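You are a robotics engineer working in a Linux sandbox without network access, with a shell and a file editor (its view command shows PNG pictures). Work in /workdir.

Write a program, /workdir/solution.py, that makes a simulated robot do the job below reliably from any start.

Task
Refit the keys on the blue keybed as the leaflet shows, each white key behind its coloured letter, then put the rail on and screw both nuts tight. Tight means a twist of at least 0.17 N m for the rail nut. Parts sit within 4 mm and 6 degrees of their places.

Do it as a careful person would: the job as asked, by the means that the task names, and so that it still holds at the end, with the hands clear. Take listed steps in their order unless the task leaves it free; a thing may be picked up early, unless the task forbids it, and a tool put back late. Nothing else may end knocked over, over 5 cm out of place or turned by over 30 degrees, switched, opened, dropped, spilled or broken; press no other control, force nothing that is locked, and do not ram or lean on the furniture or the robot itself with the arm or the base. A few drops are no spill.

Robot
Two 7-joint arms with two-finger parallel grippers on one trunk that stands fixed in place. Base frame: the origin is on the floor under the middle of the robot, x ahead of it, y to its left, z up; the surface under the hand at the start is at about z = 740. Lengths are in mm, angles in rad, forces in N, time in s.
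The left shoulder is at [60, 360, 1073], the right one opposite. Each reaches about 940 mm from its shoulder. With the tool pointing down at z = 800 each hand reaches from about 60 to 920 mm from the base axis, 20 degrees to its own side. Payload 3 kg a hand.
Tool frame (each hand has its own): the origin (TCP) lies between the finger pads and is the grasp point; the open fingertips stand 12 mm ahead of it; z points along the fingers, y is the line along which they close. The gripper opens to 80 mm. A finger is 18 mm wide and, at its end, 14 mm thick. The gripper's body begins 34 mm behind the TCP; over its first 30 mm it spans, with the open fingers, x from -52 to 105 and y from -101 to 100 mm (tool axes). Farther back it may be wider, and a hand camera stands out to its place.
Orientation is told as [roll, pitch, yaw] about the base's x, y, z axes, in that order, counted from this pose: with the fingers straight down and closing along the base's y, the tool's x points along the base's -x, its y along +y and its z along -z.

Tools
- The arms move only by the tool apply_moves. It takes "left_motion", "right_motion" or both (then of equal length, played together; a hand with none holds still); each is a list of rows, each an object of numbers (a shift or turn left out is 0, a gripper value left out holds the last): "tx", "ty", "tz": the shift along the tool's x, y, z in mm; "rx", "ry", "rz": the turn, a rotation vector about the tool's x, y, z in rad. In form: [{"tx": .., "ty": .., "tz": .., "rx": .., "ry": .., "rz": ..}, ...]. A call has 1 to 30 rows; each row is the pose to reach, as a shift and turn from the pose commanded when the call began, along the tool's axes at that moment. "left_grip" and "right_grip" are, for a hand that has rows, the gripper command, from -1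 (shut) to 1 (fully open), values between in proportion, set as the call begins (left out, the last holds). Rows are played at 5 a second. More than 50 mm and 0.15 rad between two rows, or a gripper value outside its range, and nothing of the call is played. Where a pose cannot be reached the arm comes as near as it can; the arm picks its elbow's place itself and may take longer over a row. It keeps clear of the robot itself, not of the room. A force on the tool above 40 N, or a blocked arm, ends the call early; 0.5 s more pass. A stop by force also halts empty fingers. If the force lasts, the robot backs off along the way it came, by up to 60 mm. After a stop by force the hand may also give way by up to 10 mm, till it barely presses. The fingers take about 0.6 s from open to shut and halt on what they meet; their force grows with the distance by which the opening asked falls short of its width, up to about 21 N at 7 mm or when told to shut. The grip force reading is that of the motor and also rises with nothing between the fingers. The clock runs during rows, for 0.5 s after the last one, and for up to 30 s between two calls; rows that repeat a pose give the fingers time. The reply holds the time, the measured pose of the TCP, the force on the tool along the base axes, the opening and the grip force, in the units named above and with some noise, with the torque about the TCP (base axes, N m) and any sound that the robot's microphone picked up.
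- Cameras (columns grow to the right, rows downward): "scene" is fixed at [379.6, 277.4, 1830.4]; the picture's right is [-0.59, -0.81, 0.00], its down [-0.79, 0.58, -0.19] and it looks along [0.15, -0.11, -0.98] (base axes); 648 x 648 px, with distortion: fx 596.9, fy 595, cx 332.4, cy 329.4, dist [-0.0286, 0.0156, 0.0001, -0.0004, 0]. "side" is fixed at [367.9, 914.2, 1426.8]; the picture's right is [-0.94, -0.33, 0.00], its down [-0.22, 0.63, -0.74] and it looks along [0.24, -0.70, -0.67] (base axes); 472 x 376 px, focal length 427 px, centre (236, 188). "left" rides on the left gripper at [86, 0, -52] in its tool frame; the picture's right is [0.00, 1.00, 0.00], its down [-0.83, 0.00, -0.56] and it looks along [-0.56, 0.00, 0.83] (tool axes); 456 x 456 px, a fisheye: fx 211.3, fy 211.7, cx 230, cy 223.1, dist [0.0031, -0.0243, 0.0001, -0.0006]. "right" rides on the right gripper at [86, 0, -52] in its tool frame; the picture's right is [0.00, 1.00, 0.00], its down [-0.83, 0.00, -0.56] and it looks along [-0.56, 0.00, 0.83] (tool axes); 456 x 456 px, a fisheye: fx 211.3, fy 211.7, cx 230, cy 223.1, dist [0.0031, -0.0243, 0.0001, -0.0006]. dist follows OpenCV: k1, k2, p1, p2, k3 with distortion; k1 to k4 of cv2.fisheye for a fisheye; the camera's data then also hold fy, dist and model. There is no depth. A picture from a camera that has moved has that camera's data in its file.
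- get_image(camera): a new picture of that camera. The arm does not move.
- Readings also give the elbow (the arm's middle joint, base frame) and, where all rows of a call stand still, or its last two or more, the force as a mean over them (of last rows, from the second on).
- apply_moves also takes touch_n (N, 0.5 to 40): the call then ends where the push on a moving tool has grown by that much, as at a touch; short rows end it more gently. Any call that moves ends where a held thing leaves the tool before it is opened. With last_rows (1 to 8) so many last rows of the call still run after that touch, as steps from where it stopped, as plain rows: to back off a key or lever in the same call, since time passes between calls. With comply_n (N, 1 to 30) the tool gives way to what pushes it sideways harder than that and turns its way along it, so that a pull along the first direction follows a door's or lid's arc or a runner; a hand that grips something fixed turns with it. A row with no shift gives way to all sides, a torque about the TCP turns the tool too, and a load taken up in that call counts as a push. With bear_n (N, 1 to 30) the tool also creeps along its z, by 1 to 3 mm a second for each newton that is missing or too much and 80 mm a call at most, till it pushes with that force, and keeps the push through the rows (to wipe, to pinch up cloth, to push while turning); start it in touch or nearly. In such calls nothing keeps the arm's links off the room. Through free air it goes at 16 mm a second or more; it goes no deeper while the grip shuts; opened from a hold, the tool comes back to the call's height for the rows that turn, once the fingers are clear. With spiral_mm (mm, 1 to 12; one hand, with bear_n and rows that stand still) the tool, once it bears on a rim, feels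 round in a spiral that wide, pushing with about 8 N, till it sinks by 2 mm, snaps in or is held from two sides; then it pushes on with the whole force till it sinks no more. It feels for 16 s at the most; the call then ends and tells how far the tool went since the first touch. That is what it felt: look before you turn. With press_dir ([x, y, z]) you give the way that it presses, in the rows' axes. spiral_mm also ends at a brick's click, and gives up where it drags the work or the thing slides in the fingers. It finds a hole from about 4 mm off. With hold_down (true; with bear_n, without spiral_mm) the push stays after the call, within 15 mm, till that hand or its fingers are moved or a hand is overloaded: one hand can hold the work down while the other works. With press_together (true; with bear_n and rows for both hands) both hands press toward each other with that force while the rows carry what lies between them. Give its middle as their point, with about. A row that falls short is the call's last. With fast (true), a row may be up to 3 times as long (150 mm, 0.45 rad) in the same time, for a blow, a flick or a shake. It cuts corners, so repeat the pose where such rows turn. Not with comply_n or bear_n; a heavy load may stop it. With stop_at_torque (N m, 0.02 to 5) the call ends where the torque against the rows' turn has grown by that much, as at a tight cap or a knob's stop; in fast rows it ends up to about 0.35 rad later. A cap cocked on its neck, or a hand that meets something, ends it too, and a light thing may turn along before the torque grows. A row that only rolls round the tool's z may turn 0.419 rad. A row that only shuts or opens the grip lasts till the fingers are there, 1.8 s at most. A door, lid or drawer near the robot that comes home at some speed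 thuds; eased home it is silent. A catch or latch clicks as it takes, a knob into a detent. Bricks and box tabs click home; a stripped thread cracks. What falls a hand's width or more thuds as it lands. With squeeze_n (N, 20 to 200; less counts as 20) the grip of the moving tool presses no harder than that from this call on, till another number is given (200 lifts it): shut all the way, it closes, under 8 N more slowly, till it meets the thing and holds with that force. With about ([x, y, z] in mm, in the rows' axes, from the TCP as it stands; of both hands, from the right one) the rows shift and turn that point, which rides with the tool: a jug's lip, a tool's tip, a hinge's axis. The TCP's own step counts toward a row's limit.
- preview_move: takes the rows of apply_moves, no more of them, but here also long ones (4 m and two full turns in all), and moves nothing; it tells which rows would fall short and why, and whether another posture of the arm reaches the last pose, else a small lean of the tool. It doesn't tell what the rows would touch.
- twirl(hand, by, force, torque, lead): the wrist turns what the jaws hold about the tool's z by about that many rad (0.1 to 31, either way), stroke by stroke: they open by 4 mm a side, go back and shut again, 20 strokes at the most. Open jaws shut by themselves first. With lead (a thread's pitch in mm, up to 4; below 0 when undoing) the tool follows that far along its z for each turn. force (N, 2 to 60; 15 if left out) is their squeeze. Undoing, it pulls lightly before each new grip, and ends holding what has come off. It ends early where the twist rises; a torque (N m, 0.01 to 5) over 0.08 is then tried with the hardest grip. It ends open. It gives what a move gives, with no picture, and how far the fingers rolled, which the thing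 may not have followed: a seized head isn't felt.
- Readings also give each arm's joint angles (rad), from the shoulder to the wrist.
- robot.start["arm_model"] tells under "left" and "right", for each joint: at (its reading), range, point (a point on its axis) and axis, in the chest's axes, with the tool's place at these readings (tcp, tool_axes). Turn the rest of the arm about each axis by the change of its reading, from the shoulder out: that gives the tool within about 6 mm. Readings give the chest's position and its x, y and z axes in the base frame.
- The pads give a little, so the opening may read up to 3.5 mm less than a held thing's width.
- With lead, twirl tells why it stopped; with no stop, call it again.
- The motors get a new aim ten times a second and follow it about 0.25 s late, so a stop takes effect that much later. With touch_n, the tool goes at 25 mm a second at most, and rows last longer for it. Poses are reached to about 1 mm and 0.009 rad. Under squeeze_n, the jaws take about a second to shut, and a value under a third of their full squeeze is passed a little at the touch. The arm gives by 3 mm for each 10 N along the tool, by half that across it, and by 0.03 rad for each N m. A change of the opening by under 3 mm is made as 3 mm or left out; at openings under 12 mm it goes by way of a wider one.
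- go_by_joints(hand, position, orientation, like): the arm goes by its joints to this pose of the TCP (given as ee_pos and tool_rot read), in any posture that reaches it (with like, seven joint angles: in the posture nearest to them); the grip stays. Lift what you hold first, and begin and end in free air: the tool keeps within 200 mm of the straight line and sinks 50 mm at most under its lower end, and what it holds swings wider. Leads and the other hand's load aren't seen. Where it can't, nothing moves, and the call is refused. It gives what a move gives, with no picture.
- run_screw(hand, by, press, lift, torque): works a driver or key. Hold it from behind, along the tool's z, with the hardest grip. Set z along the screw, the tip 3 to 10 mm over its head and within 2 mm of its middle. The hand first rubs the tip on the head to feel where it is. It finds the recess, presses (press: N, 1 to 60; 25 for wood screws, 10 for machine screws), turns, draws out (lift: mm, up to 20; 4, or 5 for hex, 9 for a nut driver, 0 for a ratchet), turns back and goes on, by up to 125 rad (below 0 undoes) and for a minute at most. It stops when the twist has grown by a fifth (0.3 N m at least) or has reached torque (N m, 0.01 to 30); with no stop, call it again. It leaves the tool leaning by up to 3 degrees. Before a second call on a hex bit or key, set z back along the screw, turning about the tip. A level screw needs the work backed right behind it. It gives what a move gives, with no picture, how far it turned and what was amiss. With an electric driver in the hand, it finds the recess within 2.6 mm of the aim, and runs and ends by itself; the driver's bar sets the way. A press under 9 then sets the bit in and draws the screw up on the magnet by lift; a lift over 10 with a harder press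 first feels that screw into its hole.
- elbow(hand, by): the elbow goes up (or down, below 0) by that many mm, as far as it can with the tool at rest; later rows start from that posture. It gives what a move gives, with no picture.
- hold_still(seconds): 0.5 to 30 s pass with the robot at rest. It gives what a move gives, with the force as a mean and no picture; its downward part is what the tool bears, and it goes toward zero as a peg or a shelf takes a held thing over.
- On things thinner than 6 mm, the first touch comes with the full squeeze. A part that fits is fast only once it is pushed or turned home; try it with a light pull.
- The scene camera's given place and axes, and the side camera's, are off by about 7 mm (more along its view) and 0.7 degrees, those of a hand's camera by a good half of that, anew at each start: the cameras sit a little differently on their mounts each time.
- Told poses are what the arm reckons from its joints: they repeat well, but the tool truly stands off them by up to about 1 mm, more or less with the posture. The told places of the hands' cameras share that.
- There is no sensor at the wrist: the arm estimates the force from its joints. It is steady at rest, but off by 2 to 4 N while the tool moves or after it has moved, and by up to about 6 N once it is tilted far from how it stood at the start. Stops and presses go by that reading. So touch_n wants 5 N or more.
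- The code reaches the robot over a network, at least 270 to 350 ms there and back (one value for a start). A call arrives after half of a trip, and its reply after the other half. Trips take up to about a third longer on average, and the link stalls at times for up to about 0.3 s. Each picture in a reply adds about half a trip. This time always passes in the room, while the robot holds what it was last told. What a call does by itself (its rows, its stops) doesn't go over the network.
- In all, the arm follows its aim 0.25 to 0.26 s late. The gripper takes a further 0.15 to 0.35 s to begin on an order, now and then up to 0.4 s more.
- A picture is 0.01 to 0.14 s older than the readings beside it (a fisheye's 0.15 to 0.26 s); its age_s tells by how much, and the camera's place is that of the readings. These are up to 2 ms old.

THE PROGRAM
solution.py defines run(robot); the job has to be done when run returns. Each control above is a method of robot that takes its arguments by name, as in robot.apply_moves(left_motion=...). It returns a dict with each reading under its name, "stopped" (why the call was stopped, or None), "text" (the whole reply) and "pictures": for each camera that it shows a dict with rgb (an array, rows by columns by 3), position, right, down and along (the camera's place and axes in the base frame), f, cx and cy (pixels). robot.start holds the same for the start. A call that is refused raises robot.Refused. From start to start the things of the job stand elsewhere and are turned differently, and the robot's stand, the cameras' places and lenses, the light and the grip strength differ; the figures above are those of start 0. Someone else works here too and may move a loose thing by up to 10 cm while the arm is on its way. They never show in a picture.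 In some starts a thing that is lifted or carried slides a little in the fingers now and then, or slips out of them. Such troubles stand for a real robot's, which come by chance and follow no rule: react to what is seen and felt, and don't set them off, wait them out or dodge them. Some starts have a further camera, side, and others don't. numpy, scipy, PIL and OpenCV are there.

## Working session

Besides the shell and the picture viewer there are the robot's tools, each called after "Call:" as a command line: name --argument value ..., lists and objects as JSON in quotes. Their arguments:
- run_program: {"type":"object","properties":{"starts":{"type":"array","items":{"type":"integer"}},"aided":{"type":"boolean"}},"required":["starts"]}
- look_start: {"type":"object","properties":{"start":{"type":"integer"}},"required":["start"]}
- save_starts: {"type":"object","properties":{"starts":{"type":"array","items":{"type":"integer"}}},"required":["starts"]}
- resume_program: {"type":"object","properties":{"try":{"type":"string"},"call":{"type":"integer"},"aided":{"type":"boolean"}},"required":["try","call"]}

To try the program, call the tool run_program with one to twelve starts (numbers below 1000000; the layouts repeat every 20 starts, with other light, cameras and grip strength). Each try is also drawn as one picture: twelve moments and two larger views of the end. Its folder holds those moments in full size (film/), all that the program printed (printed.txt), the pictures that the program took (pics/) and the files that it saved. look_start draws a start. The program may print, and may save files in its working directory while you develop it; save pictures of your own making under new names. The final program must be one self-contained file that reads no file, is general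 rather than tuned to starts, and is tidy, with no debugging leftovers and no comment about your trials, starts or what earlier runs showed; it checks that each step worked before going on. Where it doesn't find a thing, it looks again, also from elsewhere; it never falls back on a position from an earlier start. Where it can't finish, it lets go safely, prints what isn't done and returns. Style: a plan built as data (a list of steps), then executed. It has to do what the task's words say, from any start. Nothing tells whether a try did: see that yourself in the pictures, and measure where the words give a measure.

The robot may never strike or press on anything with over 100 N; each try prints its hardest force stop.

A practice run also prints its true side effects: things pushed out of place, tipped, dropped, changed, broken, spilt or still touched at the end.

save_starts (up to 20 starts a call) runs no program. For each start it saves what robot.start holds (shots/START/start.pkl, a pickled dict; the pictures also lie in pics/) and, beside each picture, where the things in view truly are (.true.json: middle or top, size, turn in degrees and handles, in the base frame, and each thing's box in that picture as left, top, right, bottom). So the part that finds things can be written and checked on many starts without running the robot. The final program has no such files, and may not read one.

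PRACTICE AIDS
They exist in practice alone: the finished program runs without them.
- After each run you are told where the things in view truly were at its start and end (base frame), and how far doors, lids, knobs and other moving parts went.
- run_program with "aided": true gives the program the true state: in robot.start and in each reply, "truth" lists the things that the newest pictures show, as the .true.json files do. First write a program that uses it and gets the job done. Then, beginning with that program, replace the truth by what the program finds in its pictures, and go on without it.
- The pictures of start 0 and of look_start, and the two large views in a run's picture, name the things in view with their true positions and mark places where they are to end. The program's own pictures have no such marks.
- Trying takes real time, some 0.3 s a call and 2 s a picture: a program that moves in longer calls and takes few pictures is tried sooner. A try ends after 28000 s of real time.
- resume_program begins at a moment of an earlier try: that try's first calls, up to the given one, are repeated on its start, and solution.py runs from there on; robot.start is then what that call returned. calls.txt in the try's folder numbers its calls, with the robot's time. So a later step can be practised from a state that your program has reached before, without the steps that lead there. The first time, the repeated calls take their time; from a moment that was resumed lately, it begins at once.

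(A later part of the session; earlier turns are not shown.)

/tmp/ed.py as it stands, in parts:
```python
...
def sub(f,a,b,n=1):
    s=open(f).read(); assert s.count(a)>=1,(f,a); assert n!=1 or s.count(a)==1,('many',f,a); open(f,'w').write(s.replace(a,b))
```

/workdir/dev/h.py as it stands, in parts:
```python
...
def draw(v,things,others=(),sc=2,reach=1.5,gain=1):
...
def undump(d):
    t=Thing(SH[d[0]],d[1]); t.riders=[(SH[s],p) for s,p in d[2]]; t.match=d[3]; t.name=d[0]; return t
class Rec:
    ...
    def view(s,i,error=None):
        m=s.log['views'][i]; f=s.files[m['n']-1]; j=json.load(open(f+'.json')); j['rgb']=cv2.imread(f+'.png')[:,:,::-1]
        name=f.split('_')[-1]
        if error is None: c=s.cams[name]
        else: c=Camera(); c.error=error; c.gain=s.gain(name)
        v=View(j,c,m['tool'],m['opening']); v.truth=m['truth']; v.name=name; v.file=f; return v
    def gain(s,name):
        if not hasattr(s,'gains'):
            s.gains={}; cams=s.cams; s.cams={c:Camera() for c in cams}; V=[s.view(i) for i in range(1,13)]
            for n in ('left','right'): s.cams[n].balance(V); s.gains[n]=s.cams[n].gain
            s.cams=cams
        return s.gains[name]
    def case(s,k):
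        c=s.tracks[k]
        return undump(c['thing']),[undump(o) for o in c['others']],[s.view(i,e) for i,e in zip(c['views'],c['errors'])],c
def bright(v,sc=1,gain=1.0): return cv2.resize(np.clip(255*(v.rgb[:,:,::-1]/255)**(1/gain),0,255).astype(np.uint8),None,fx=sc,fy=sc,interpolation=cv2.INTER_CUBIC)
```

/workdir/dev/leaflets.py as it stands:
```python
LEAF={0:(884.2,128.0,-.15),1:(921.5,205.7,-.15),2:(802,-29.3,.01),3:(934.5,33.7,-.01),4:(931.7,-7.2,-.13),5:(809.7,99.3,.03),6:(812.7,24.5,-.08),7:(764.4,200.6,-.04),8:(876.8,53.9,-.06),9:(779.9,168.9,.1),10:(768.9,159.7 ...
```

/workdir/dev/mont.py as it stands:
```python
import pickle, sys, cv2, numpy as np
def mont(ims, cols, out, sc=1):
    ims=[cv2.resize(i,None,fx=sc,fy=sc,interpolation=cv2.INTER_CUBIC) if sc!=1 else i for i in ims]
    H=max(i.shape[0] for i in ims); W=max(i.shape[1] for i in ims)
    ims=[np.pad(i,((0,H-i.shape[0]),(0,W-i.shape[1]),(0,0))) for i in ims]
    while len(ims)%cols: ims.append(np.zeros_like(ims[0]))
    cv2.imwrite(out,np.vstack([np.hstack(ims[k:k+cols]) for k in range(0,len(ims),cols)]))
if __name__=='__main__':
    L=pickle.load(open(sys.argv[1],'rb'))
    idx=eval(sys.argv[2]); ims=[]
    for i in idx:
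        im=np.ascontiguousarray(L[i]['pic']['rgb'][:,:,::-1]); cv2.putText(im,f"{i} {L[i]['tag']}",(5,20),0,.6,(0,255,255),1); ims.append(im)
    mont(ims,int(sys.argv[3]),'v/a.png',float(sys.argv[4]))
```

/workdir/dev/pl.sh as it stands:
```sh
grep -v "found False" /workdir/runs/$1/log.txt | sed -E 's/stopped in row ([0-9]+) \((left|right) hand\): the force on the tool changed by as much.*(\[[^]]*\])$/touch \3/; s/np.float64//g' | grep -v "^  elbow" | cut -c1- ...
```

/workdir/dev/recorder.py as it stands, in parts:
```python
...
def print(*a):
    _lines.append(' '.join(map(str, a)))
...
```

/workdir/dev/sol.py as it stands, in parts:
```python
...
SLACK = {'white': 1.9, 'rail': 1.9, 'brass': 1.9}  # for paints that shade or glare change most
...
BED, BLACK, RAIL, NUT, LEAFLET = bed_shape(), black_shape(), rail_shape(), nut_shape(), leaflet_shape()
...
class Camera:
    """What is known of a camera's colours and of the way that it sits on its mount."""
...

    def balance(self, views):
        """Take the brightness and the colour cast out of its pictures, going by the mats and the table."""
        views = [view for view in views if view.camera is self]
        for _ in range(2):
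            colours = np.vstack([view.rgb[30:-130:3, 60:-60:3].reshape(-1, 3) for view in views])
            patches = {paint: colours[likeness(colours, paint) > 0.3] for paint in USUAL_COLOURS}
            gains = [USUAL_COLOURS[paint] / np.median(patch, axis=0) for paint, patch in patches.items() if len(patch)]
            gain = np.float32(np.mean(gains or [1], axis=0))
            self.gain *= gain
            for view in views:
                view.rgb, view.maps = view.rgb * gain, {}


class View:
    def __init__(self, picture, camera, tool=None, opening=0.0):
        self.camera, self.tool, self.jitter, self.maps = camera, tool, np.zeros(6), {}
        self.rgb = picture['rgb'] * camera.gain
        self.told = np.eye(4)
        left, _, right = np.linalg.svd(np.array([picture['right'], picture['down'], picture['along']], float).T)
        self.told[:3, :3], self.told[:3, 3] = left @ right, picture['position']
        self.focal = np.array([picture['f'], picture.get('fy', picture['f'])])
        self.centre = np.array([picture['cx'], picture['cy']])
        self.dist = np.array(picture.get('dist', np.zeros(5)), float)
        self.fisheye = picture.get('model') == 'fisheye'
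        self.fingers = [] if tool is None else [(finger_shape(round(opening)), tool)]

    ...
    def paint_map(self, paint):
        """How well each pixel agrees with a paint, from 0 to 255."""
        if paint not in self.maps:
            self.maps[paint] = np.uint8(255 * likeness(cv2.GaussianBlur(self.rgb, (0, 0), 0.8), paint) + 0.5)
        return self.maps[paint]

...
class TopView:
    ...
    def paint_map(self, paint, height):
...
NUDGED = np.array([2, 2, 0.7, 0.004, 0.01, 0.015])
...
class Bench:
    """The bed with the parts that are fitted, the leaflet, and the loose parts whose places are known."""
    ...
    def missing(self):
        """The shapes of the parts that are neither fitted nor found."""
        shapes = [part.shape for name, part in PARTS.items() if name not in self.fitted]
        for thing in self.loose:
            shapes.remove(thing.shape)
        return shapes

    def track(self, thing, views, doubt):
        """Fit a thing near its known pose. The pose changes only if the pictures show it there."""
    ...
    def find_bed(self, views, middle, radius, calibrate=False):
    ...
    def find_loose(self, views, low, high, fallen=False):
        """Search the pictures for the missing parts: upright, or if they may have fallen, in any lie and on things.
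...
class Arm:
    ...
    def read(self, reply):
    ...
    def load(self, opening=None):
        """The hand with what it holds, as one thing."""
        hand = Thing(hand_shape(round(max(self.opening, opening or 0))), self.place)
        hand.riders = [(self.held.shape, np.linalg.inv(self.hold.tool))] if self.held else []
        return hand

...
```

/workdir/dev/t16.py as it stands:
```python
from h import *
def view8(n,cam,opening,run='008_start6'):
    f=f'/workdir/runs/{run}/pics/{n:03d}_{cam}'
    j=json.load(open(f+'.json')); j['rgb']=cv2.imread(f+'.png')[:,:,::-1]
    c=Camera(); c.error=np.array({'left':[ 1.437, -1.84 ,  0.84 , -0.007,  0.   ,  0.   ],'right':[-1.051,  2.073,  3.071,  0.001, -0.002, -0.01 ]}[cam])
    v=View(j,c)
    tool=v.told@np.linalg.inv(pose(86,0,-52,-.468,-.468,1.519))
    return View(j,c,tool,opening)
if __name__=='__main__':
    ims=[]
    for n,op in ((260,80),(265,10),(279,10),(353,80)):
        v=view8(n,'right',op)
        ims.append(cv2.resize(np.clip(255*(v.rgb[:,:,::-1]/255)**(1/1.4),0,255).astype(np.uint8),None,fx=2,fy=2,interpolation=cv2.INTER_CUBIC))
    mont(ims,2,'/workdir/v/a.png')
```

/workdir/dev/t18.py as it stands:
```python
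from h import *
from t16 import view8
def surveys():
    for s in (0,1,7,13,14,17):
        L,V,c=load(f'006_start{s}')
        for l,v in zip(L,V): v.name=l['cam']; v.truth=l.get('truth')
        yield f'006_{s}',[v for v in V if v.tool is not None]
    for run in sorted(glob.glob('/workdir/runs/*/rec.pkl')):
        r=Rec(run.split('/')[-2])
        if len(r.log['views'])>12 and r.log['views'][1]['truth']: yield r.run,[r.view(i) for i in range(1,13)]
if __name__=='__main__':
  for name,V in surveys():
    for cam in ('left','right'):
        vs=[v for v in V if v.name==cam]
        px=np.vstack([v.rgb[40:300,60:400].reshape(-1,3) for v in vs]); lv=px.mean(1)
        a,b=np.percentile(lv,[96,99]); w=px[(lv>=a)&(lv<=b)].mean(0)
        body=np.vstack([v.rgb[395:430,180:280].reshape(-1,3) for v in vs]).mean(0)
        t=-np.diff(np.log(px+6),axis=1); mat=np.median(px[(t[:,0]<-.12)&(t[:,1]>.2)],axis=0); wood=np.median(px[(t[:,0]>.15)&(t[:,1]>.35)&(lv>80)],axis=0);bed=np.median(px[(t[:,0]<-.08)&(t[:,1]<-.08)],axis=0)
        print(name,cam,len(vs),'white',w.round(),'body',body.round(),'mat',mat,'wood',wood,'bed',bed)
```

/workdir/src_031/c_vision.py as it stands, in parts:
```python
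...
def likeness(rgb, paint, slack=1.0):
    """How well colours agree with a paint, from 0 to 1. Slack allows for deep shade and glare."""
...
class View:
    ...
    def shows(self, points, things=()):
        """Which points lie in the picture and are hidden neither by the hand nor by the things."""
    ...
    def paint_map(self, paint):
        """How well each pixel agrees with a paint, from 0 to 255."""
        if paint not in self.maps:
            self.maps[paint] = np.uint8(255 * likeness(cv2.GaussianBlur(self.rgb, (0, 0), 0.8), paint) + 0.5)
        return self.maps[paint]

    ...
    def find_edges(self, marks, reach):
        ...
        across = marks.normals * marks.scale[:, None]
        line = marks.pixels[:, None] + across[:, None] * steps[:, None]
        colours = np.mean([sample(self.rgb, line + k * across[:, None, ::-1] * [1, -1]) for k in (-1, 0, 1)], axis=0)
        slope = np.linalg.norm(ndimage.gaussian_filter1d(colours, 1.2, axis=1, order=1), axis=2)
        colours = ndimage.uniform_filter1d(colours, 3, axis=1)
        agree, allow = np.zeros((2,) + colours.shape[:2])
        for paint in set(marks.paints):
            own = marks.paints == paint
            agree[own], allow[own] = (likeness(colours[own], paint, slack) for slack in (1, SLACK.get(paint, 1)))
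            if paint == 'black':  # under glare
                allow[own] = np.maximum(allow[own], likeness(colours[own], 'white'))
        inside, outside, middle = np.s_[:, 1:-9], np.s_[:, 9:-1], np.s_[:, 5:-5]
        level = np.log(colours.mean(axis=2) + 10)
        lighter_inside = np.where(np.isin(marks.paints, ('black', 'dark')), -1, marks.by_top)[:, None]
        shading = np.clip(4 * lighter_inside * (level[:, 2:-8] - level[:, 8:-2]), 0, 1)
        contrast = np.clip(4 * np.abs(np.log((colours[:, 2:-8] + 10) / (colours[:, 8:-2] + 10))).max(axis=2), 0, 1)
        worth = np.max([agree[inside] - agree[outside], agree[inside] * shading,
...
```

```bash
cd /workdir; head -32 runs/031_start306/log.txt | cut -c1-170; cd dev; cat > t54.py <<'E'
from h import *
r=Rec(sys.argv[1]); ims=[]
print({n:r.gain(n) for n in('left','right')}, r.log['views'][20]['gain'])
for i in map(int,sys.argv[2:]):
    v=r.view(i); raw=bright(v); v=r.view(i,np.zeros(6)); ims.append(np.vstack([raw,bright(v),cv2.cvtColor(v.paint_map('white'),cv2.COLOR_GRAY2BGR)]))
cv2.imwrite('/workdir/v/a.png',np.hstack(ims))
E
python3 t54.py 031_start306 1 3 9
```

```text
find the keybed and the parts 0 0
bed [626.7  62.3 739.7] 0.79
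leaflet [819.  28. 740.] -0.1 0.58
  found True white [570. 234. 749.] roll 0.01 pitch 0.0 132 0.91 1.0
  found True white [570. 328. 749.] roll 0.02 pitch 0.0 103 0.92 1.0
  found True white [570. 375. 750.] roll 0.0 pitch 0.0 95 0.98 1.0
  found True white [570. 469. 750.] roll 0.02 pitch 0.0 78 0.98 1.0
  found True black [596. 281. 749.] roll -0.0 pitch 0.0 73 0.81 1.0
  found True white [ 571. -131.  749.] roll -0.01 pitch 0.0 72 0.72 1.0
  found True black [ 597. -178.  749.] roll -0.0 pitch 0.0 68 0.8 1.0
  found True white [ 571. -225.  750.] roll 0.0 pitch 0.0 65 0.79 1.0
  found True black [ 731. -193.  749.] roll 0.01 pitch -0.0 65 0.92 0.75
  found True black [596. 421. 750.] roll -0.0 pitch 0.0 57 0.9 1.0
  found True rail [731. 351. 757.] roll -0.04 pitch -0.01 48 0.84 1.0
  found True black [ 597. -319.  750.] roll -0.01 pitch -0.01 46 0.83 1.0
  found False black [ 731. -193.  749.] roll -0.0 pitch -0.01 33 0.72 0.75
  found False black [596. 281. 749.] roll 0.01 pitch 0.02 29 0.62 1.0
  found False black [596. 422. 750.] roll -0.01 pitch 0.03 22 0.65 1.0
  found True nut [ 731. -308.  749.] roll -0.01 pitch -0.0 19 0.93 1.0
  found False black [ 597. -319.  750.] roll 0.02 pitch 0.02 17 0.61 1.0
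  found True nut [ 736. -370.  750.] roll -0.0 pitch 0.0 7 0.71 0.76
survey [626.7  62.  739.6] -1.56 [array([ 1.101,  1.306, -6.678,  0.   ,  0.008,  0.012]), array([ 2.527, -0.294, -5.306, -0.001,  0.003, -0.002])] missing ['white', 'whi
have the keybed within reach 0 53
fit the white key C 0 53
  pick left moved [-0.147  0.077 -0.286  0.001  0.001  0.   ] match 0.98 hold [  4.7  -14.   -23.5    0.     0.    -1.57] spare 37
  between [ 0.094 -0.055  0.131 -0.    -0.01   0.   ] 0.98
  grip 12.2 37.6
  held [-1.11  -0.091  0.187 -0.002 -0.008 -0.003] 0.92 bed [-0.518  0.035  0.444 -0.001  0.001 -0.   ] 0.86
  down: rise 11.7 left [ 0.1 -0.1  0.2] z 802.0 F [2.1, -0.8, -2.0]
  seated True (np.float64(0.98), 29, np.float64(0.6)) bed 0.76
fit the white key D 0 110
  pick left moved [-0.198  0.279 -0.049 -0.001 -0.001 -0.   ] match 0.98 hold [  0.    10.   -23.5    0.     0.    -1.57] spare 210
{'left': array([0.894, 0.893, 0.882], dtype=float32), 'right': array([0.704, 0.778, 0.833], dtype=float32)} [0.894 0.893 0.882]
```

View /workdir/v/a.png

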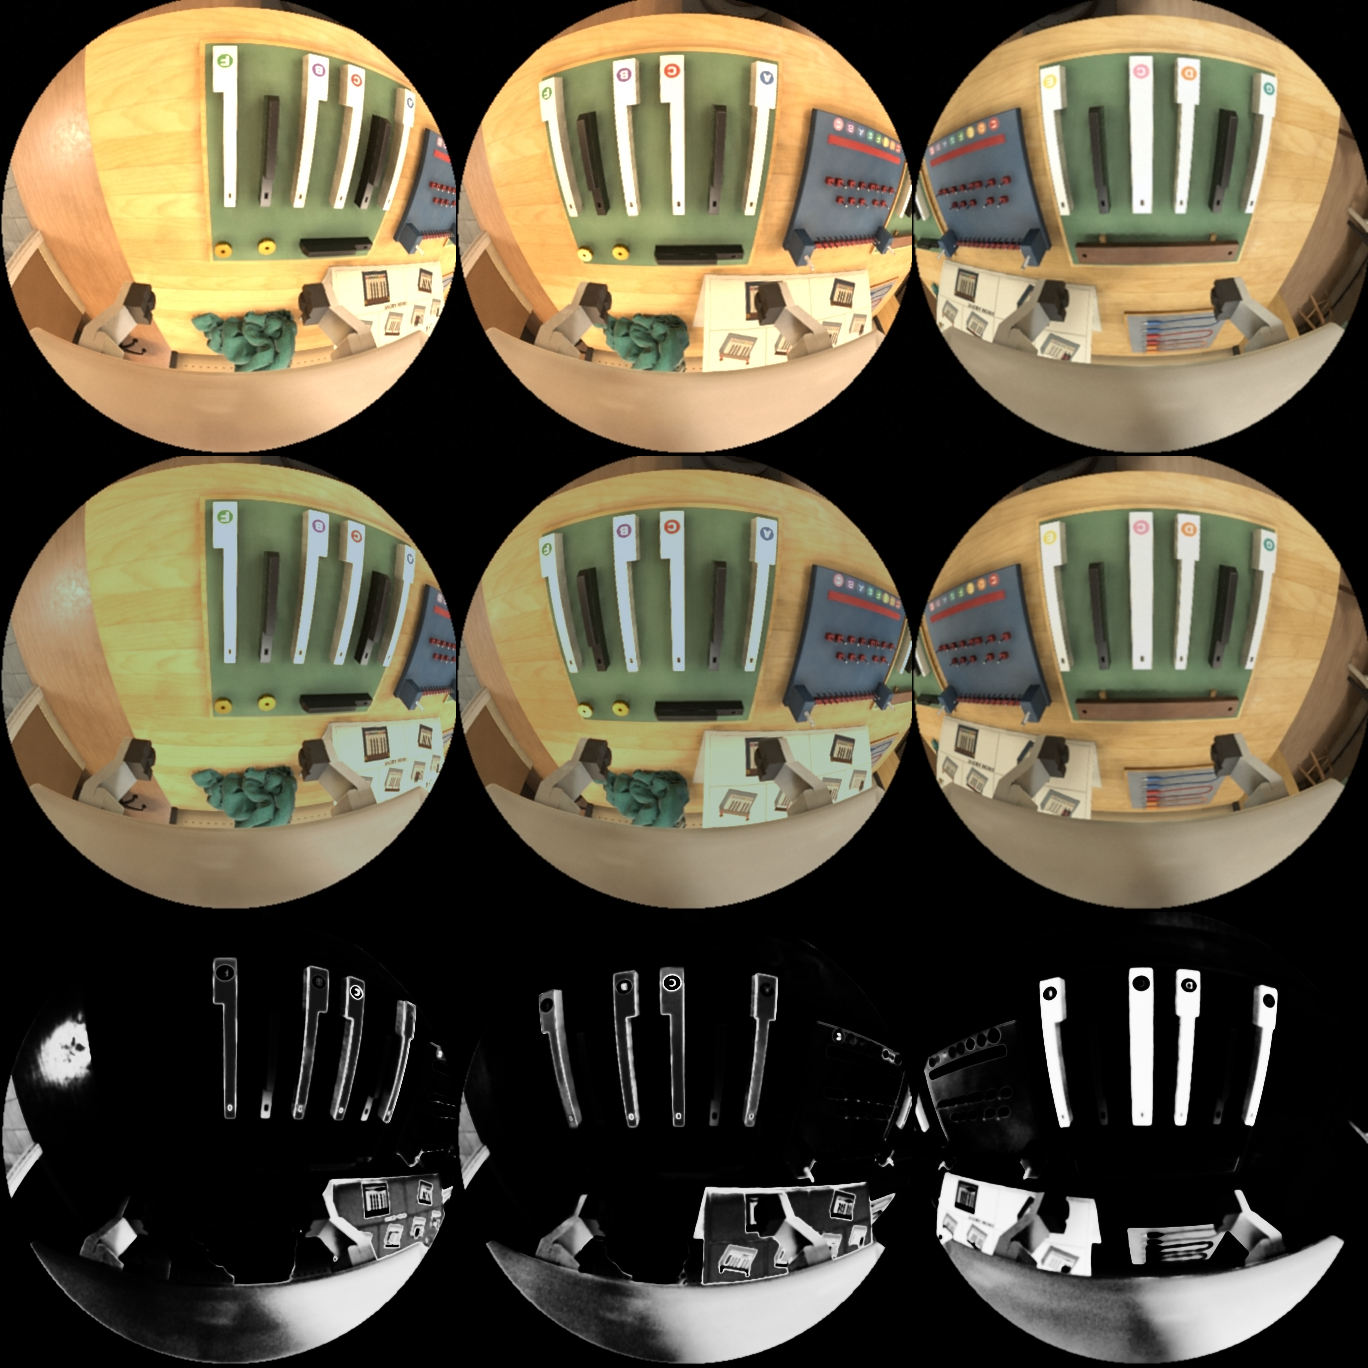

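```bash
cd /workdir/dev; cat > t55.py <<'E'
from h import *
rows={}
for run in sorted(glob.glob('/workdir/runs/0[123]*/rec.pkl')):
    name=run.split('/')[-2]
    if name[:3]<'019': continue
    r=Rec(name)
    for m in r.log['views'][13:]:
        if m['tool'] is None or m['n']>len(r.files): continue
        rows[name[9:],r.files[m['n']-1].split('_')[-1]]=(name,m['gain'])
G=np.array([g for _,g in rows.values()]); K=[(v[0],k[1]) for k,v in rows.items()]
print(len(G),'mean gain pct',np.percentile(G.mean(1),[0,2,10,50,90,98,100]).round(2),'R/B',np.percentile(G[:,0]/G[:,2],[0,2,10,50,90,98,100]).round(2),'G/RB',np.percentile(G[:,1]/np.sqrt(G[:,0]*G[:,2]),[0,2,50,98,100]).round(2))
for i in np.argsort(G.mean(1))[:10]: print(K[i],G[i])
for i in np.argsort(-G.mean(1))[:4]: print(K[i],G[i])
E
python3 t55.py; cat s15.sh; cat t15.py
```

```text
130 mean gain pct [0.77 0.82 0.91 1.05 1.24 1.28 1.32] R/B [0.85 0.89 0.93 1.02 1.1  1.16 1.27] G/RB [0.98 0.99 1.02 1.04 1.05]
('031_start306', 'right') [0.704 0.778 0.833]
('022_start132', 'right') [0.823 0.817 0.809]
('019_start50', 'left') [0.821 0.833 0.796]
('020_start75', 'left') [0.821 0.834 0.816]
('029_start252', 'left') [0.852 0.84  0.781]
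('024_start224', 'left') [0.86  0.828 0.787]
('024_start220', 'left') [0.868 0.865 0.817]
('021_start108', 'left') [0.884 0.859 0.83 ]
('024_start220', 'right') [0.869 0.89  0.873]
('031_start306', 'left') [0.894 0.893 0.882]
('030_start263', 'right') [1.235 1.358 1.378]
('024_start239', 'right') [1.274 1.304 1.316]
('028_start258', 'right') [1.226 1.301 1.349]
('022_start131', 'right') [1.298 1.301 1.23 ]
cd /workdir/dev; (python3 t15.py $1 > /tmp/a.txt 2>&1 & python3 t15.py $2 > /tmp/b.txt 2>&1; wait); cat /tmp/a.txt /tmp/b.txt | grep -oE "MISSING.*|WRONG.*|Error.*" | tr '\n' ' '; cat /tmp/a.txt /tmp/b.txt | python3 -c "
import sys,re,collections
d=collections.defaultdict(list)
for l in sys.stdin:
    w=l.split()
    if w[:1]==['found']: d[w[2],w[1]].append(float(w[-2]))
    if w[:1]==['bed']: d['bed','True'].append(float(w[-1]))
for k in sorted(d): print(k,len(d[k]),sorted(d[k])[:6] if k[1]=='True' else sorted(d[k])[-6:])
"
from h import *
from t18 import surveys
for name,V in surveys():
    if len(sys.argv)>1 and not any(a in name for a in sys.argv[1:]): continue
    V=V[:12]; cams=list({v.camera:0 for v in V})
    for c in cams: c.balance(V)
    T=truth_things([t for v in V for t in v.truth]); t0=time.time()
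    B=Bench(); b=T[0].place[:2,3]+(10,-15)
    print('==',name,[c.gain for c in cams])
    B.find_bed(V,b,200,True)
    B.find_loose(V,b-(330,640),b+(290,640))
    B.calibrate(V); print(round(time.time()-t0),[c.error for c in cams],'MISSING',[NAME[s] for s in B.missing()])
    for t in [B.bed]+B.loose:
        o=min((offset(u.place,t.place) for u in T if u.shape is t.shape),key=lambda o:np.hypot(o[0],o[1]))
        if t.shape is not NUT and (np.abs(o[:3]).max()>4 or abs(np.sin(o[5]/(1 if t.shape is RAIL else 2)))>.03): print('WRONG',name,NAME[t.shape],o)
```

```bash
cd /workdir/dev; cat t18.py | head -30; python3 - <<'E'
from h import *
r=Rec('031_start306'); v=r.view(3); raw=v.rgb
p=raw[90:190,218:226].reshape(-1,3); print(np.percentile(p,[5,25,50,75,95],axis=0))
print(raw[100:103,208:232,0].astype(int)); print(raw[100,208:232,2].astype(int))
E
```

```text
from h import *
from t16 import view8
def surveys():
    for s in (0,1,7,13,14,17):
        L,V,c=load(f'006_start{s}')
        for l,v in zip(L,V): v.name=l['cam']; v.truth=l.get('truth')
        yield f'006_{s}',[v for v in V if v.tool is not None]
    for run in sorted(glob.glob('/workdir/runs/*/rec.pkl')):
        r=Rec(run.split('/')[-2])
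        if len(r.log['views'])>12 and r.log['views'][1]['truth']: yield r.run,[r.view(i) for i in range(1,13)]
if __name__=='__main__':
  for name,V in surveys():
    for cam in ('left','right'):
        vs=[v for v in V if v.name==cam]
        px=np.vstack([v.rgb[40:300,60:400].reshape(-1,3) for v in vs]); lv=px.mean(1)
        a,b=np.percentile(lv,[96,99]); w=px[(lv>=a)&(lv<=b)].mean(0)
        body=np.vstack([v.rgb[395:430,180:280].reshape(-1,3) for v in vs]).mean(0)
        t=-np.diff(np.log(px+6),axis=1); mat=np.median(px[(t[:,0]<-.12)&(t[:,1]>.2)],axis=0); wood=np.median(px[(t[:,0]>.15)&(t[:,1]>.35)&(lv>80)],axis=0);bed=np.median(px[(t[:,0]<-.08)&(t[:,1]<-.08)],axis=0)
        print(name,cam,len(vs),'white',w.round(),'body',body.round(),'mat',mat,'wood',wood,'bed',bed)
[[254. 253. 247.]
 [254. 254. 249.]
 [255. 255. 253.]
 [255. 255. 255.]
 [255. 255. 255.]]
[[255 255 255 255 255 255 255 255 255 254 255 255 254 255 255 255 255 255 255 244 165 111 107 109]
 [255 255 255 255 255 255 255 255 255 255 255 255 255 255 255 255 255 255 255 245 169 112 105 108]
 [211 207 202 197 190 195 246 255 255 255 255 255 255 255 255 255 255 255 255 247 172 113 104 107]]
[244 245 244 243 243 244 246 247 249 249 250 247 247 249 249 249 248 247 241 204 119  69  70  73]
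```

```bash
cd /workdir; cp dev/sol.py /tmp/sol_old.py; python3 - <<'E'
exec(open('/tmp/ed.py').read())
c='src/c_vision.py'
sub(c,'''    def balance(self, views):
''','''    def colours(self, picture):
        """A picture without the camera's cast. A channel that is burnt out is at least as bright as the others."""
        colours = picture * self.gain
        burnt = np.clip((np.float32(picture) - 240) / 10, 0, 1)
        return colours + burnt * (colours.max(axis=-1, keepdims=True) - colours)

    def balance(self, views):
''')
sub(c,'''                view.rgb, view.maps = view.rgb * gain, {}''','''                view.rgb, view.maps = self.colours(view.picture), {}''')
sub(c,'''        self.rgb = picture['rgb'] * camera.gain
''','''        self.picture, self.rgb = picture['rgb'], camera.colours(picture['rgb'])
''')
E
python3 build.py lib; cd dev; cat > t56.py <<'E'
# survey under over-exposure: t56.py old|new gain runs...
import sys
if sys.argv[1]=='old':
    import importlib.util as u; s=u.spec_from_file_location('sol','/tmp/sol_old.py'); m=u.module_from_spec(s); sys.modules['sol']=m; s.loader.exec_module(m)
from h import *
import sol
sol.print=lambda *a:None
want=np.array(eval(sys.argv[2]),np.float32)
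def survey(r,over):
    r.cams={c:Camera() for c in r.cams}; V=[]
    for i in range(1,13):
        m=r.log['views'][i]; f=r.files[m['n']-1]; j=json.load(open(f+'.json')); name=f.split('_')[-1]; rgb=cv2.imread(f+'.png')[:,:,::-1]
        j['rgb']=np.uint8(np.clip(rgb*r.gain(name)/want+.5,0,255)) if over else rgb
        V.append(View(j,r.cams[name],m['tool'],m['opening']))
    for n in('left','right'): r.cams[n].balance(V)
    f=r.log['finds'][0]; b=f['things'][0][1][:2,3]; B=Bench(); ok=B.find_bed(V,b+(10,-15),200,True); B.find_loose(V,b-(330,640),b+(290,640)); return B,ok
for run in sys.argv[3:]:
    r=Rec(run); r.gain('left'); B,ok=survey(r,want[0]>0)
    ref=[undump(o) for o in next(c for c in r.tracks if c['by']=='pick')['others']+[next(c for c in r.tracks if c['by']=='pick')['thing']]]
    wrong=[NAME[t.shape] for t in B.loose if any(u.shape is t.shape for u in ref) and min(np.linalg.norm(u.middle-t.middle) for u in ref if u.shape is t.shape)>5]
    print(run,r.cams['left'].gain.round(2),'bed',ok,round(B.bed.match,2),'missing',[NAME[s] for s in B.missing()],'wrong',wrong,'least',sorted((round(float(t.match),2),NAME[t.shape]) for t in B.loose)[:3],flush=True)
E
R="030_start263 028_start258 024_start239 031_start302"; (python3 t56.py old "(.7,.78,.83)" $R > /tmp/a.txt 2>&1 & python3 t56.py new "(.7,.78,.83)" $R > /tmp/b.txt 2>&1; wait); cat /tmp/a.txt /tmp/b.txt; python3 t56.py new "(0,0,0)" 031_start306
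```

```text
1986 lines
030_start263 [0.74 0.84 0.89] bed True 0.79 missing ['orange', 'yellow', 'blue'] wrong [] least [(0.73, 'pink'), (0.8, 'red'), (0.81, 'black')]
028_start258 [0.75 0.83 0.87] bed True 0.8 missing ['red', 'orange', 'yellow', 'green', 'blue', 'purple'] wrong [] least [(0.84, 'black'), (0.85, 'pink'), (0.89, 'nut')]
024_start239 [0.73 0.83 0.88] bed True 0.81 missing ['orange', 'yellow', 'green', 'blue', 'purple'] wrong [] least [(0.74, 'pink'), (0.78, 'red'), (0.81, 'teal')]
031_start302 [0.73 0.82 0.86] bed True 0.8 missing ['orange', 'yellow', 'teal', 'pink'] wrong [] least [(0.71, 'blue'), (0.8, 'red'), (0.83, 'black')]
030_start263 [0.75 0.85 0.9 ] bed True 0.81 missing ['orange'] wrong [] least [(0.8, 'black'), (0.86, 'rail'), (0.88, 'black')]
028_start258 [0.75 0.84 0.89] bed True 0.82 missing [] wrong [] least [(0.84, 'black'), (0.88, 'nut'), (0.89, 'blue')]
024_start239 [0.74 0.83 0.88] bed True 0.83 missing [] wrong [] least [(0.83, 'black'), (0.91, 'black'), (0.92, 'nut')]
031_start302 [0.73 0.83 0.87] bed True 0.81 missing ['orange'] wrong ['teal'] least [(0.72, 'teal'), (0.83, 'black'), (0.84, 'rail')]
031_start306 [0.89 0.89 0.88] bed True 0.79 missing [] wrong [] least [(0.72, 'nut'), (0.8, 'black'), (0.8, 'black')]
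```

```bash
cd /workdir; python3 - <<'E'
exec(open('/tmp/ed.py').read())
c='src/c_vision.py'
sub(c,'''    def balance(self, views):
''','''    def likeness(self, colours, paint, slack=1.0):
        """Like the plain likeness, but where red is burnt out, a reddish paint may be redder than it shows."""
        looks = [colours]
        if paint in ('orange', 'wood'):
            looks.append(np.where(colours[..., :1] > 240 * self.gain[0], np.maximum(colours, (235, 0, 0)), colours))
        return np.max([likeness(look, paint, slack) for look in looks], axis=0)

    def balance(self, views):
''')
sub(c,'''            self.maps[paint] = np.uint8(255 * likeness(cv2.GaussianBlur(self.rgb, (0, 0), 0.8), paint) + 0.5)''',
'''            agree = self.camera.likeness(cv2.GaussianBlur(self.rgb, (0, 0), 0.8), paint)
            self.maps[paint] = np.uint8(255 * agree + 0.5)''')
sub(c,'''            agree[own], allow[own] = (likeness(colours[own], paint, slack) for slack in (1, SLACK.get(paint, 1)))''',
'''            agree[own] = self.camera.likeness(colours[own], paint)
            allow[own] = self.camera.likeness(colours[own], paint, SLACK.get(paint, 1))''')
E
python3 build.py lib; cd dev; R="030_start263 028_start258 024_start239 031_start302"; (python3 t56.py new "(.7,.78,.83)" $R > /tmp/a.txt 2>&1 & python3 t56.py new "(.63,.70,.76)" $R > /tmp/b.txt 2>&1; wait); cat /tmp/a.txt /tmp/b.txt;  (python3 t56.py new "(.8,.73,.66)" $R > /tmp/a.txt 2>&1 & python3 t56.py new "(1.45,1.55,1.7)" $R > /tmp/b.txt 2>&1; wait); cat /tmp/a.txt /tmp/b.txt
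```

```text
1995 lines
030_start263 [0.75 0.85 0.9 ] bed True 0.81 missing [] wrong [] least [(0.8, 'black'), (0.86, 'rail'), (0.89, 'black')]
028_start258 [0.75 0.84 0.89] bed True 0.82 missing [] wrong [] least [(0.84, 'black'), (0.88, 'nut'), (0.89, 'blue')]
024_start239 [0.74 0.83 0.88] bed True 0.83 missing [] wrong [] least [(0.83, 'black'), (0.91, 'black'), (0.92, 'nut')]
031_start302 [0.73 0.83 0.87] bed True 0.82 missing [] wrong [] least [(0.83, 'rail'), (0.84, 'black'), (0.86, 'black')]
030_start263 [0.73 0.82 0.87] bed True 0.78 missing [] wrong [] least [(0.82, 'black'), (0.83, 'pink'), (0.87, 'black')]
028_start258 [0.72 0.81 0.85] bed True 0.8 missing ['yellow'] wrong [] least [(0.83, 'blue'), (0.84, 'black'), (0.85, 'red')]
024_start239 [0.75 0.84 0.87] bed True 0.8 missing [] wrong [] least [(0.82, 'black'), (0.89, 'black'), (0.9, 'pink')]
031_start302 [0.68 0.76 0.81] bed True 0.8 missing [] wrong [] least [(0.8, 'pink'), (0.84, 'rail'), (0.85, 'black')]
030_start263 [0.82 0.76 0.69] bed True 0.8 missing [] wrong [] least [(0.81, 'black'), (0.88, 'black'), (0.88, 'nut')]
028_start258 [0.82 0.75 0.68] bed True 0.82 missing [] wrong [] least [(0.85, 'black'), (0.87, 'blue'), (0.89, 'nut')]
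024_start239 [0.81 0.75 0.67] bed True 0.83 missing [] wrong [] least [(0.82, 'black'), (0.91, 'black'), (0.92, 'nut')]
031_start302 [0.83 0.76 0.68] bed True 0.82 missing [] wrong [] least [(0.83, 'pink'), (0.84, 'black'), (0.85, 'rail')]
030_start263 [1.45 1.56 1.71] bed True 0.82 missing [] wrong [] least [(0.8, 'black'), (0.88, 'black'), (0.89, 'black')]
028_start258 [1.45 1.56 1.7 ] bed True 0.82 missing [] wrong [] least [(0.85, 'black'), (0.89, 'nut'), (0.9, 'black')]
024_start239 [1.44 1.55 1.7 ] bed True 0.83 missing [] wrong [] least [(0.83, 'black'), (0.91, 'nut'), (0.92, 'black')]
031_start302 [1.45 1.56 1.71] bed True 0.83 missing [] wrong [] least [(0.84, 'black'), (0.84, 'rail'), (0.87, 'black')]
```

```bash
cd /workdir; bash dev/pl.sh 031_start307 "fit the black key C sharp" 150 | grep -vE "^  (between|grip|STOP|pick|held)" | head -36; cd dev; cat > t57.py <<'E'
from h import *
import sol
sol.print=lambda *a:None
r=Rec(sys.argv[1]); out=[]
for k,c in enumerate(r.tracks):
    t,others,V,c=r.case(k)
    if V[0].name!='right': continue
    b=Bench(); b.bed=next((o for o in others+[t] if o.shape is BED)); b.loose=[o for o in others+[t] if o.shape not in (BED,LEAFLET)]
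    if t.shape is LEAFLET: continue
    ok=b.track(t,V,NUDGED if np.array_equal(c['doubt'],NUDGED) else c['doubt']); out.append((t.name,c['after'][3],t.match))
for n in sorted({o[0] for o in out}): print(n,' '.join(f'{a:.2f}>{b:.2f}' for m,a,b in out if m==n)[:330])
E
python3 t57.py 031_start306
```

```text
fit the black key C sharp 0 327
  down: rise 11.2 left [ 0.5 -0.2  0.3] z 802.2 F [0.4, 0.1, 1.2]
  seated None ((0.0), 0, (0.0)) bed 0.81
fit the black key C sharp: the part is not seen to sit on its seat
fit the black key C sharp 1 366
  look again [510.579 221.366 778.192]
  review: on C sharp ((0.83), 8, (0.8))
fit the black key D sharp 0 371
  down: rise 13.1 left [ 0.3 -0.2  0.3] z 803.2 F [0.6, 1.2, 0.0]
  seated None ((0.0), 0, (0.0)) bed 0.83
fit the black key D sharp: the part is not seen to sit on its seat
fit the black key D sharp 1 403
  look again [537.607 222.876 780.156]
  review: on D sharp ((0.85), 9, (0.9))
fit the black key F sharp 0 408
  down: rise 11.5 left [ 0.6 -0.  -0.2] z 803.7 F [1.0, 0.0, 1.5]
  seated None ((0.0), 0, (0.0)) bed 0.84
fit the black key F sharp: the part is not seen to sit on its seat
fit the black key F sharp 1 438
  look again [578.03  228.213 778.926]
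  review: on F sharp ((0.68), 5, (0.5))
fit the black key G sharp 0 443
  down: rise 11.7 left [-0.2 -0.3 -0.2] z 803.7 F [-0.1, -0.3, -1.1]
  seated True ((0.7), 5, (0.9)) bed 0.8
fit the black key A sharp 0 474
  down: rise 12.4 left [ 0.1 -0.  -0.7] z 804.1 F [1.8, 1.8, 0.4]
  seated True ((0.69), 5, (0.8)) bed 0.81
check the keys 0 506
put the rail on 0 511
  down: rise -1.5 left [4.4 0.9 1.5] z 812.2 F [1.8, 0.5, 5.2]
  seated True ((0.6), 4, (0.8)) bed 0.7
put the left nut on 0 568
  down: rise -1.5 left [-0.2  0.3 -1.8] z 832.2 F [-0.4, 0.4, 0.2]
  seated True ((0.9), 11, (0.6)) bed 0.81
put the right nut on 0 601
  down: rise -1.5 left [-0.3 -0.1 -1. ] z 833.2 F [-1.3, 0.2, 2.0]Traceback (most recent call last):
  File "/workdir/dev/t57.py", line 6, in <module>
    t,others,V,c=r.case(k)
                 ~~~~~~^^^
  File "/workdir/dev/h.py", line 53, in case
    return undump(c['thing']),[undump(o) for o in c['others']],[s.view(i,e) for i,e in zip(c['views'],c['errors'])],c
                                                                ~~~~~~^^^^^
  File "/workdir/dev/h.py", line 43, in view
    else: c=Camera(); c.error=error; c.gain=s.gain(name)
                                            ~~~~~~^^^^^^
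  File "/workdir/dev/h.py", line 50, in gain
    return s.gains[name]
           ~~~~~~~^^^^^^
KeyError: 'scene'
```

```bash
cd /workdir/dev; sed -i "s/^    t,others,V,c=r.case(k)/    if c['thing'][0]=='leaflet': continue\n    t,others,V,c=r.case(k)/" t57.py; python3 t57.py 031_start306; grep -n "def look\|Arm.look\|\.look=" mock.py; sed -n 100,140p mock.py
```

```text
bed 0.72>0.73 0.65>0.68 0.66>0.69 0.71>0.72 0.70>0.71 0.70>0.72 0.76>0.79 0.68>0.77 0.61>0.78 0.56>0.74 0.69>0.83 0.66>0.80 0.80>0.84 0.66>0.81 0.68>0.81 0.70>0.83 0.48>0.49 0.47>0.49 0.49>0.49 0.64>0.76 0.55>0.67 0.66>0.77
black 0.92>0.92 0.92>0.93 0.94>0.95 0.91>0.92 0.95>0.95 0.85>0.85 0.91>0.91 0.98>0.98 0.84>0.84 0.83>0.83 0.93>0.93 0.85>0.85
green 0.98>0.98 0.95>0.98 0.79>0.81
nut 0.79>0.79 0.89>0.89 0.88>0.88 0.95>0.95 0.86>0.86 0.88>0.88 0.80>0.80 0.88>0.88 0.82>0.82 0.92>0.92 0.81>0.84 0.93>0.93 0.95>0.95 0.89>0.89
orange 0.81>0.96 0.71>0.98 0.61>0.95 0.60>0.96 0.61>0.92 0.60>0.95 0.61>0.93
purple 0.54>0.52 0.98>0.98 0.98>0.98 0.73>0.82
                            s.tool[h]=a@pose(*o*(i-1)/n)
                            if s.held[h]: s.held[h][0].place=s.tool[h]@s.held[h][1]
                            return s.reply('the force on the tool changed')
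        return s.reply()
    def go_by_joints(s,hand,position,orientation,like):
        T=np.eye(4); T[:3,:3]=Rotation.from_euler('xyz',orientation).as_matrix(); T=pose(*position)@T@DOWN
        s.tool[hand]=T; s.q[hand]=(T,like); s.clock+=2
        if s.held[hand]: s.held[hand][0].place=T@s.held[hand][1]
        if s.hits(hand): s.say(f'{hand} joints {s.hits(hand)}')
        return s.reply()
    def twirl(s,hand,by,lead,**kw):
        t=min((t for t in s.things if t.shape is NUT),key=lambda t:np.linalg.norm(t.place[:3,3]-s.tool[hand][:3,3]))
        left=37.5-s.turned.get(t,0); d=min(by,left); s.turned[t]=s.turned.get(t,0)+d; t.place=raised(t.place,-d/6.25); s.tool[hand]=raised(s.tool[hand],-d/10); s.clock+=4*d+3; s.open[hand]=32
        if gap(s.leaflet,Thing(SWEPT,s.tool[hand]))<0: s.say('twirl-leaflet')
        r=s.reply(None,'stopped: the twist at the wrist rose to the torque asked for' if left<by else 'twirled'); r['fingers rolled']=d; return r
PARTS_Y=dict(white=6.8,black=32.8,rail=82,nut=82)
def install(m):
    def track(self,thing,views,doubt,*a,**k):
        c=[(np.abs(offset(thing.place,tw)*[1,1,1,60,30,60]).max(),tw) for t in m.things if t.shape is thing.shape for tw in twins(t.shape,t.place)]
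        if thing.shape is NUT: c=[(np.abs(thing.place[:3,3]-tw[:3,3]).max()+30*np.abs(thing.place[:3,2]-tw[:3,2]).max()+.01*d,tw) for d,tw in c]
        d,tw=min(c,key=lambda c:c[0]); ok=d<max(8,3*max(doubt[:3])); thing.match=.9*ok; thing.evidence=20 if ok else -20
        if ok: thing.place=tw.copy()
        return ok
    def find_bed(self,*a,**k): self.bed.place=m.bed.place.copy(); self.bed.match=.9; return True
    def find_loose(self,views,low,high,*a,**k):
        self.top=TopView(views,low,high)
        for t in m.things:
            if t.shape in self.missing() and (t.place[:2,3]>low).all() and (t.place[:2,3]<high).all() and not self.buried(t,.1) and not any(np.abs(u.place-t.place).max()<5 for u in self.loose):
                self.loose.append(Thing(t.shape,t.place.copy()))
        return []
    def sits(self,name,views):
        self.last=None; return any(getattr(t,'seat',0)==name for t in m.things)
    Bench.track=track; Bench.find_bed=find_bed; Bench.find_loose=find_loose; Bench.sits=sits; Bench.calibrate=lambda *a:None; Camera.balance=lambda *a:None
    TopView.search=lambda self,thing,count:[m.bed.place.copy()]
    def paint_at(self,paint,p):
        d=m.on_tray(p); x0=m.trays[0][0,3]
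        return 1.*(d<-3) if paint=='mat' else 1.*((d>8)&(p[:,0]>x0-130)&(p[:,0]<x0+220))
    TopView.paint_at=paint_at
def trial(layout,events=(),verbose=False,steps=None,hooks=(),tag=''):
    m=Mock(layout,events); m.hooks=list(hooks); install(m); lines=[]; t0=time.time()
    sol.print=lambda *a:lines.append(' '.join(map(str,a)))
```

```bash
cd /workdir/dev; cat > t58.py <<'E'
from h import *
r=Rec(sys.argv[1]); ims=[]
for k,c in enumerate(r.tracks):
    if c['thing'][0]=='bed' and c['after'][3]<.5 and len(ims)<2:
        t,others,V,c=r.case(k); print(k,c['by'],c['step'],c['ok']); a=undump(c['after']); 
        if not ims: ims.append(bright(V[0],2)[:760])
        else: ims.append(draw(V[0],[a],others,sc=2)[:760])
cv2.imwrite('/workdir/v/a.png',np.hstack(ims))
# all low bed matches
low=[]
for run in sorted(glob.glob('/workdir/runs/0[23]*/rec.pkl')):
    L=pickle.load(open(run,'rb'))
    if run.split('/')[-2][:3]>='023': low+=[(round(float(c['after'][3]),2),run.split('/')[-2],c['step'],c['ok']) for c in L['tracks'] if c['thing'][0]=='bed']
print(len(low)); print(*sorted(low)[:14],sep='\n')
E
python3 t58.py 031_start306
```

```text
132 see_bed put the left nut on False
137 see_bed put the left nut on False
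1818
(0.47, '031_start306', 'put the left nut on', np.False_)
(0.48, '031_start306', 'put the left nut on', np.False_)
(0.49, '031_start306', 'put the left nut on', np.True_)
(0.51, '030_start271', 'put the left nut on', np.True_)
(0.54, '030_start271', 'put the left nut on', np.True_)
(0.55, '031_start306', 'put the right nut on', np.True_)
(0.56, '023_start206', 'put the left nut on', np.True_)
(0.56, '031_start306', 'fit the white key B', np.True_)
(0.58, '023_start206', 'put the left nut on', np.True_)
(0.58, '030_start251', 'put the left nut on', np.True_)
(0.59, '028_start249', 'put the left nut on', np.True_)
(0.59, '030_start251', 'put the left nut on', np.True_)
(0.61, '028_start249', 'put the right nut on', np.True_)
(0.61, '031_start306', 'fit the white key B', np.True_)
```

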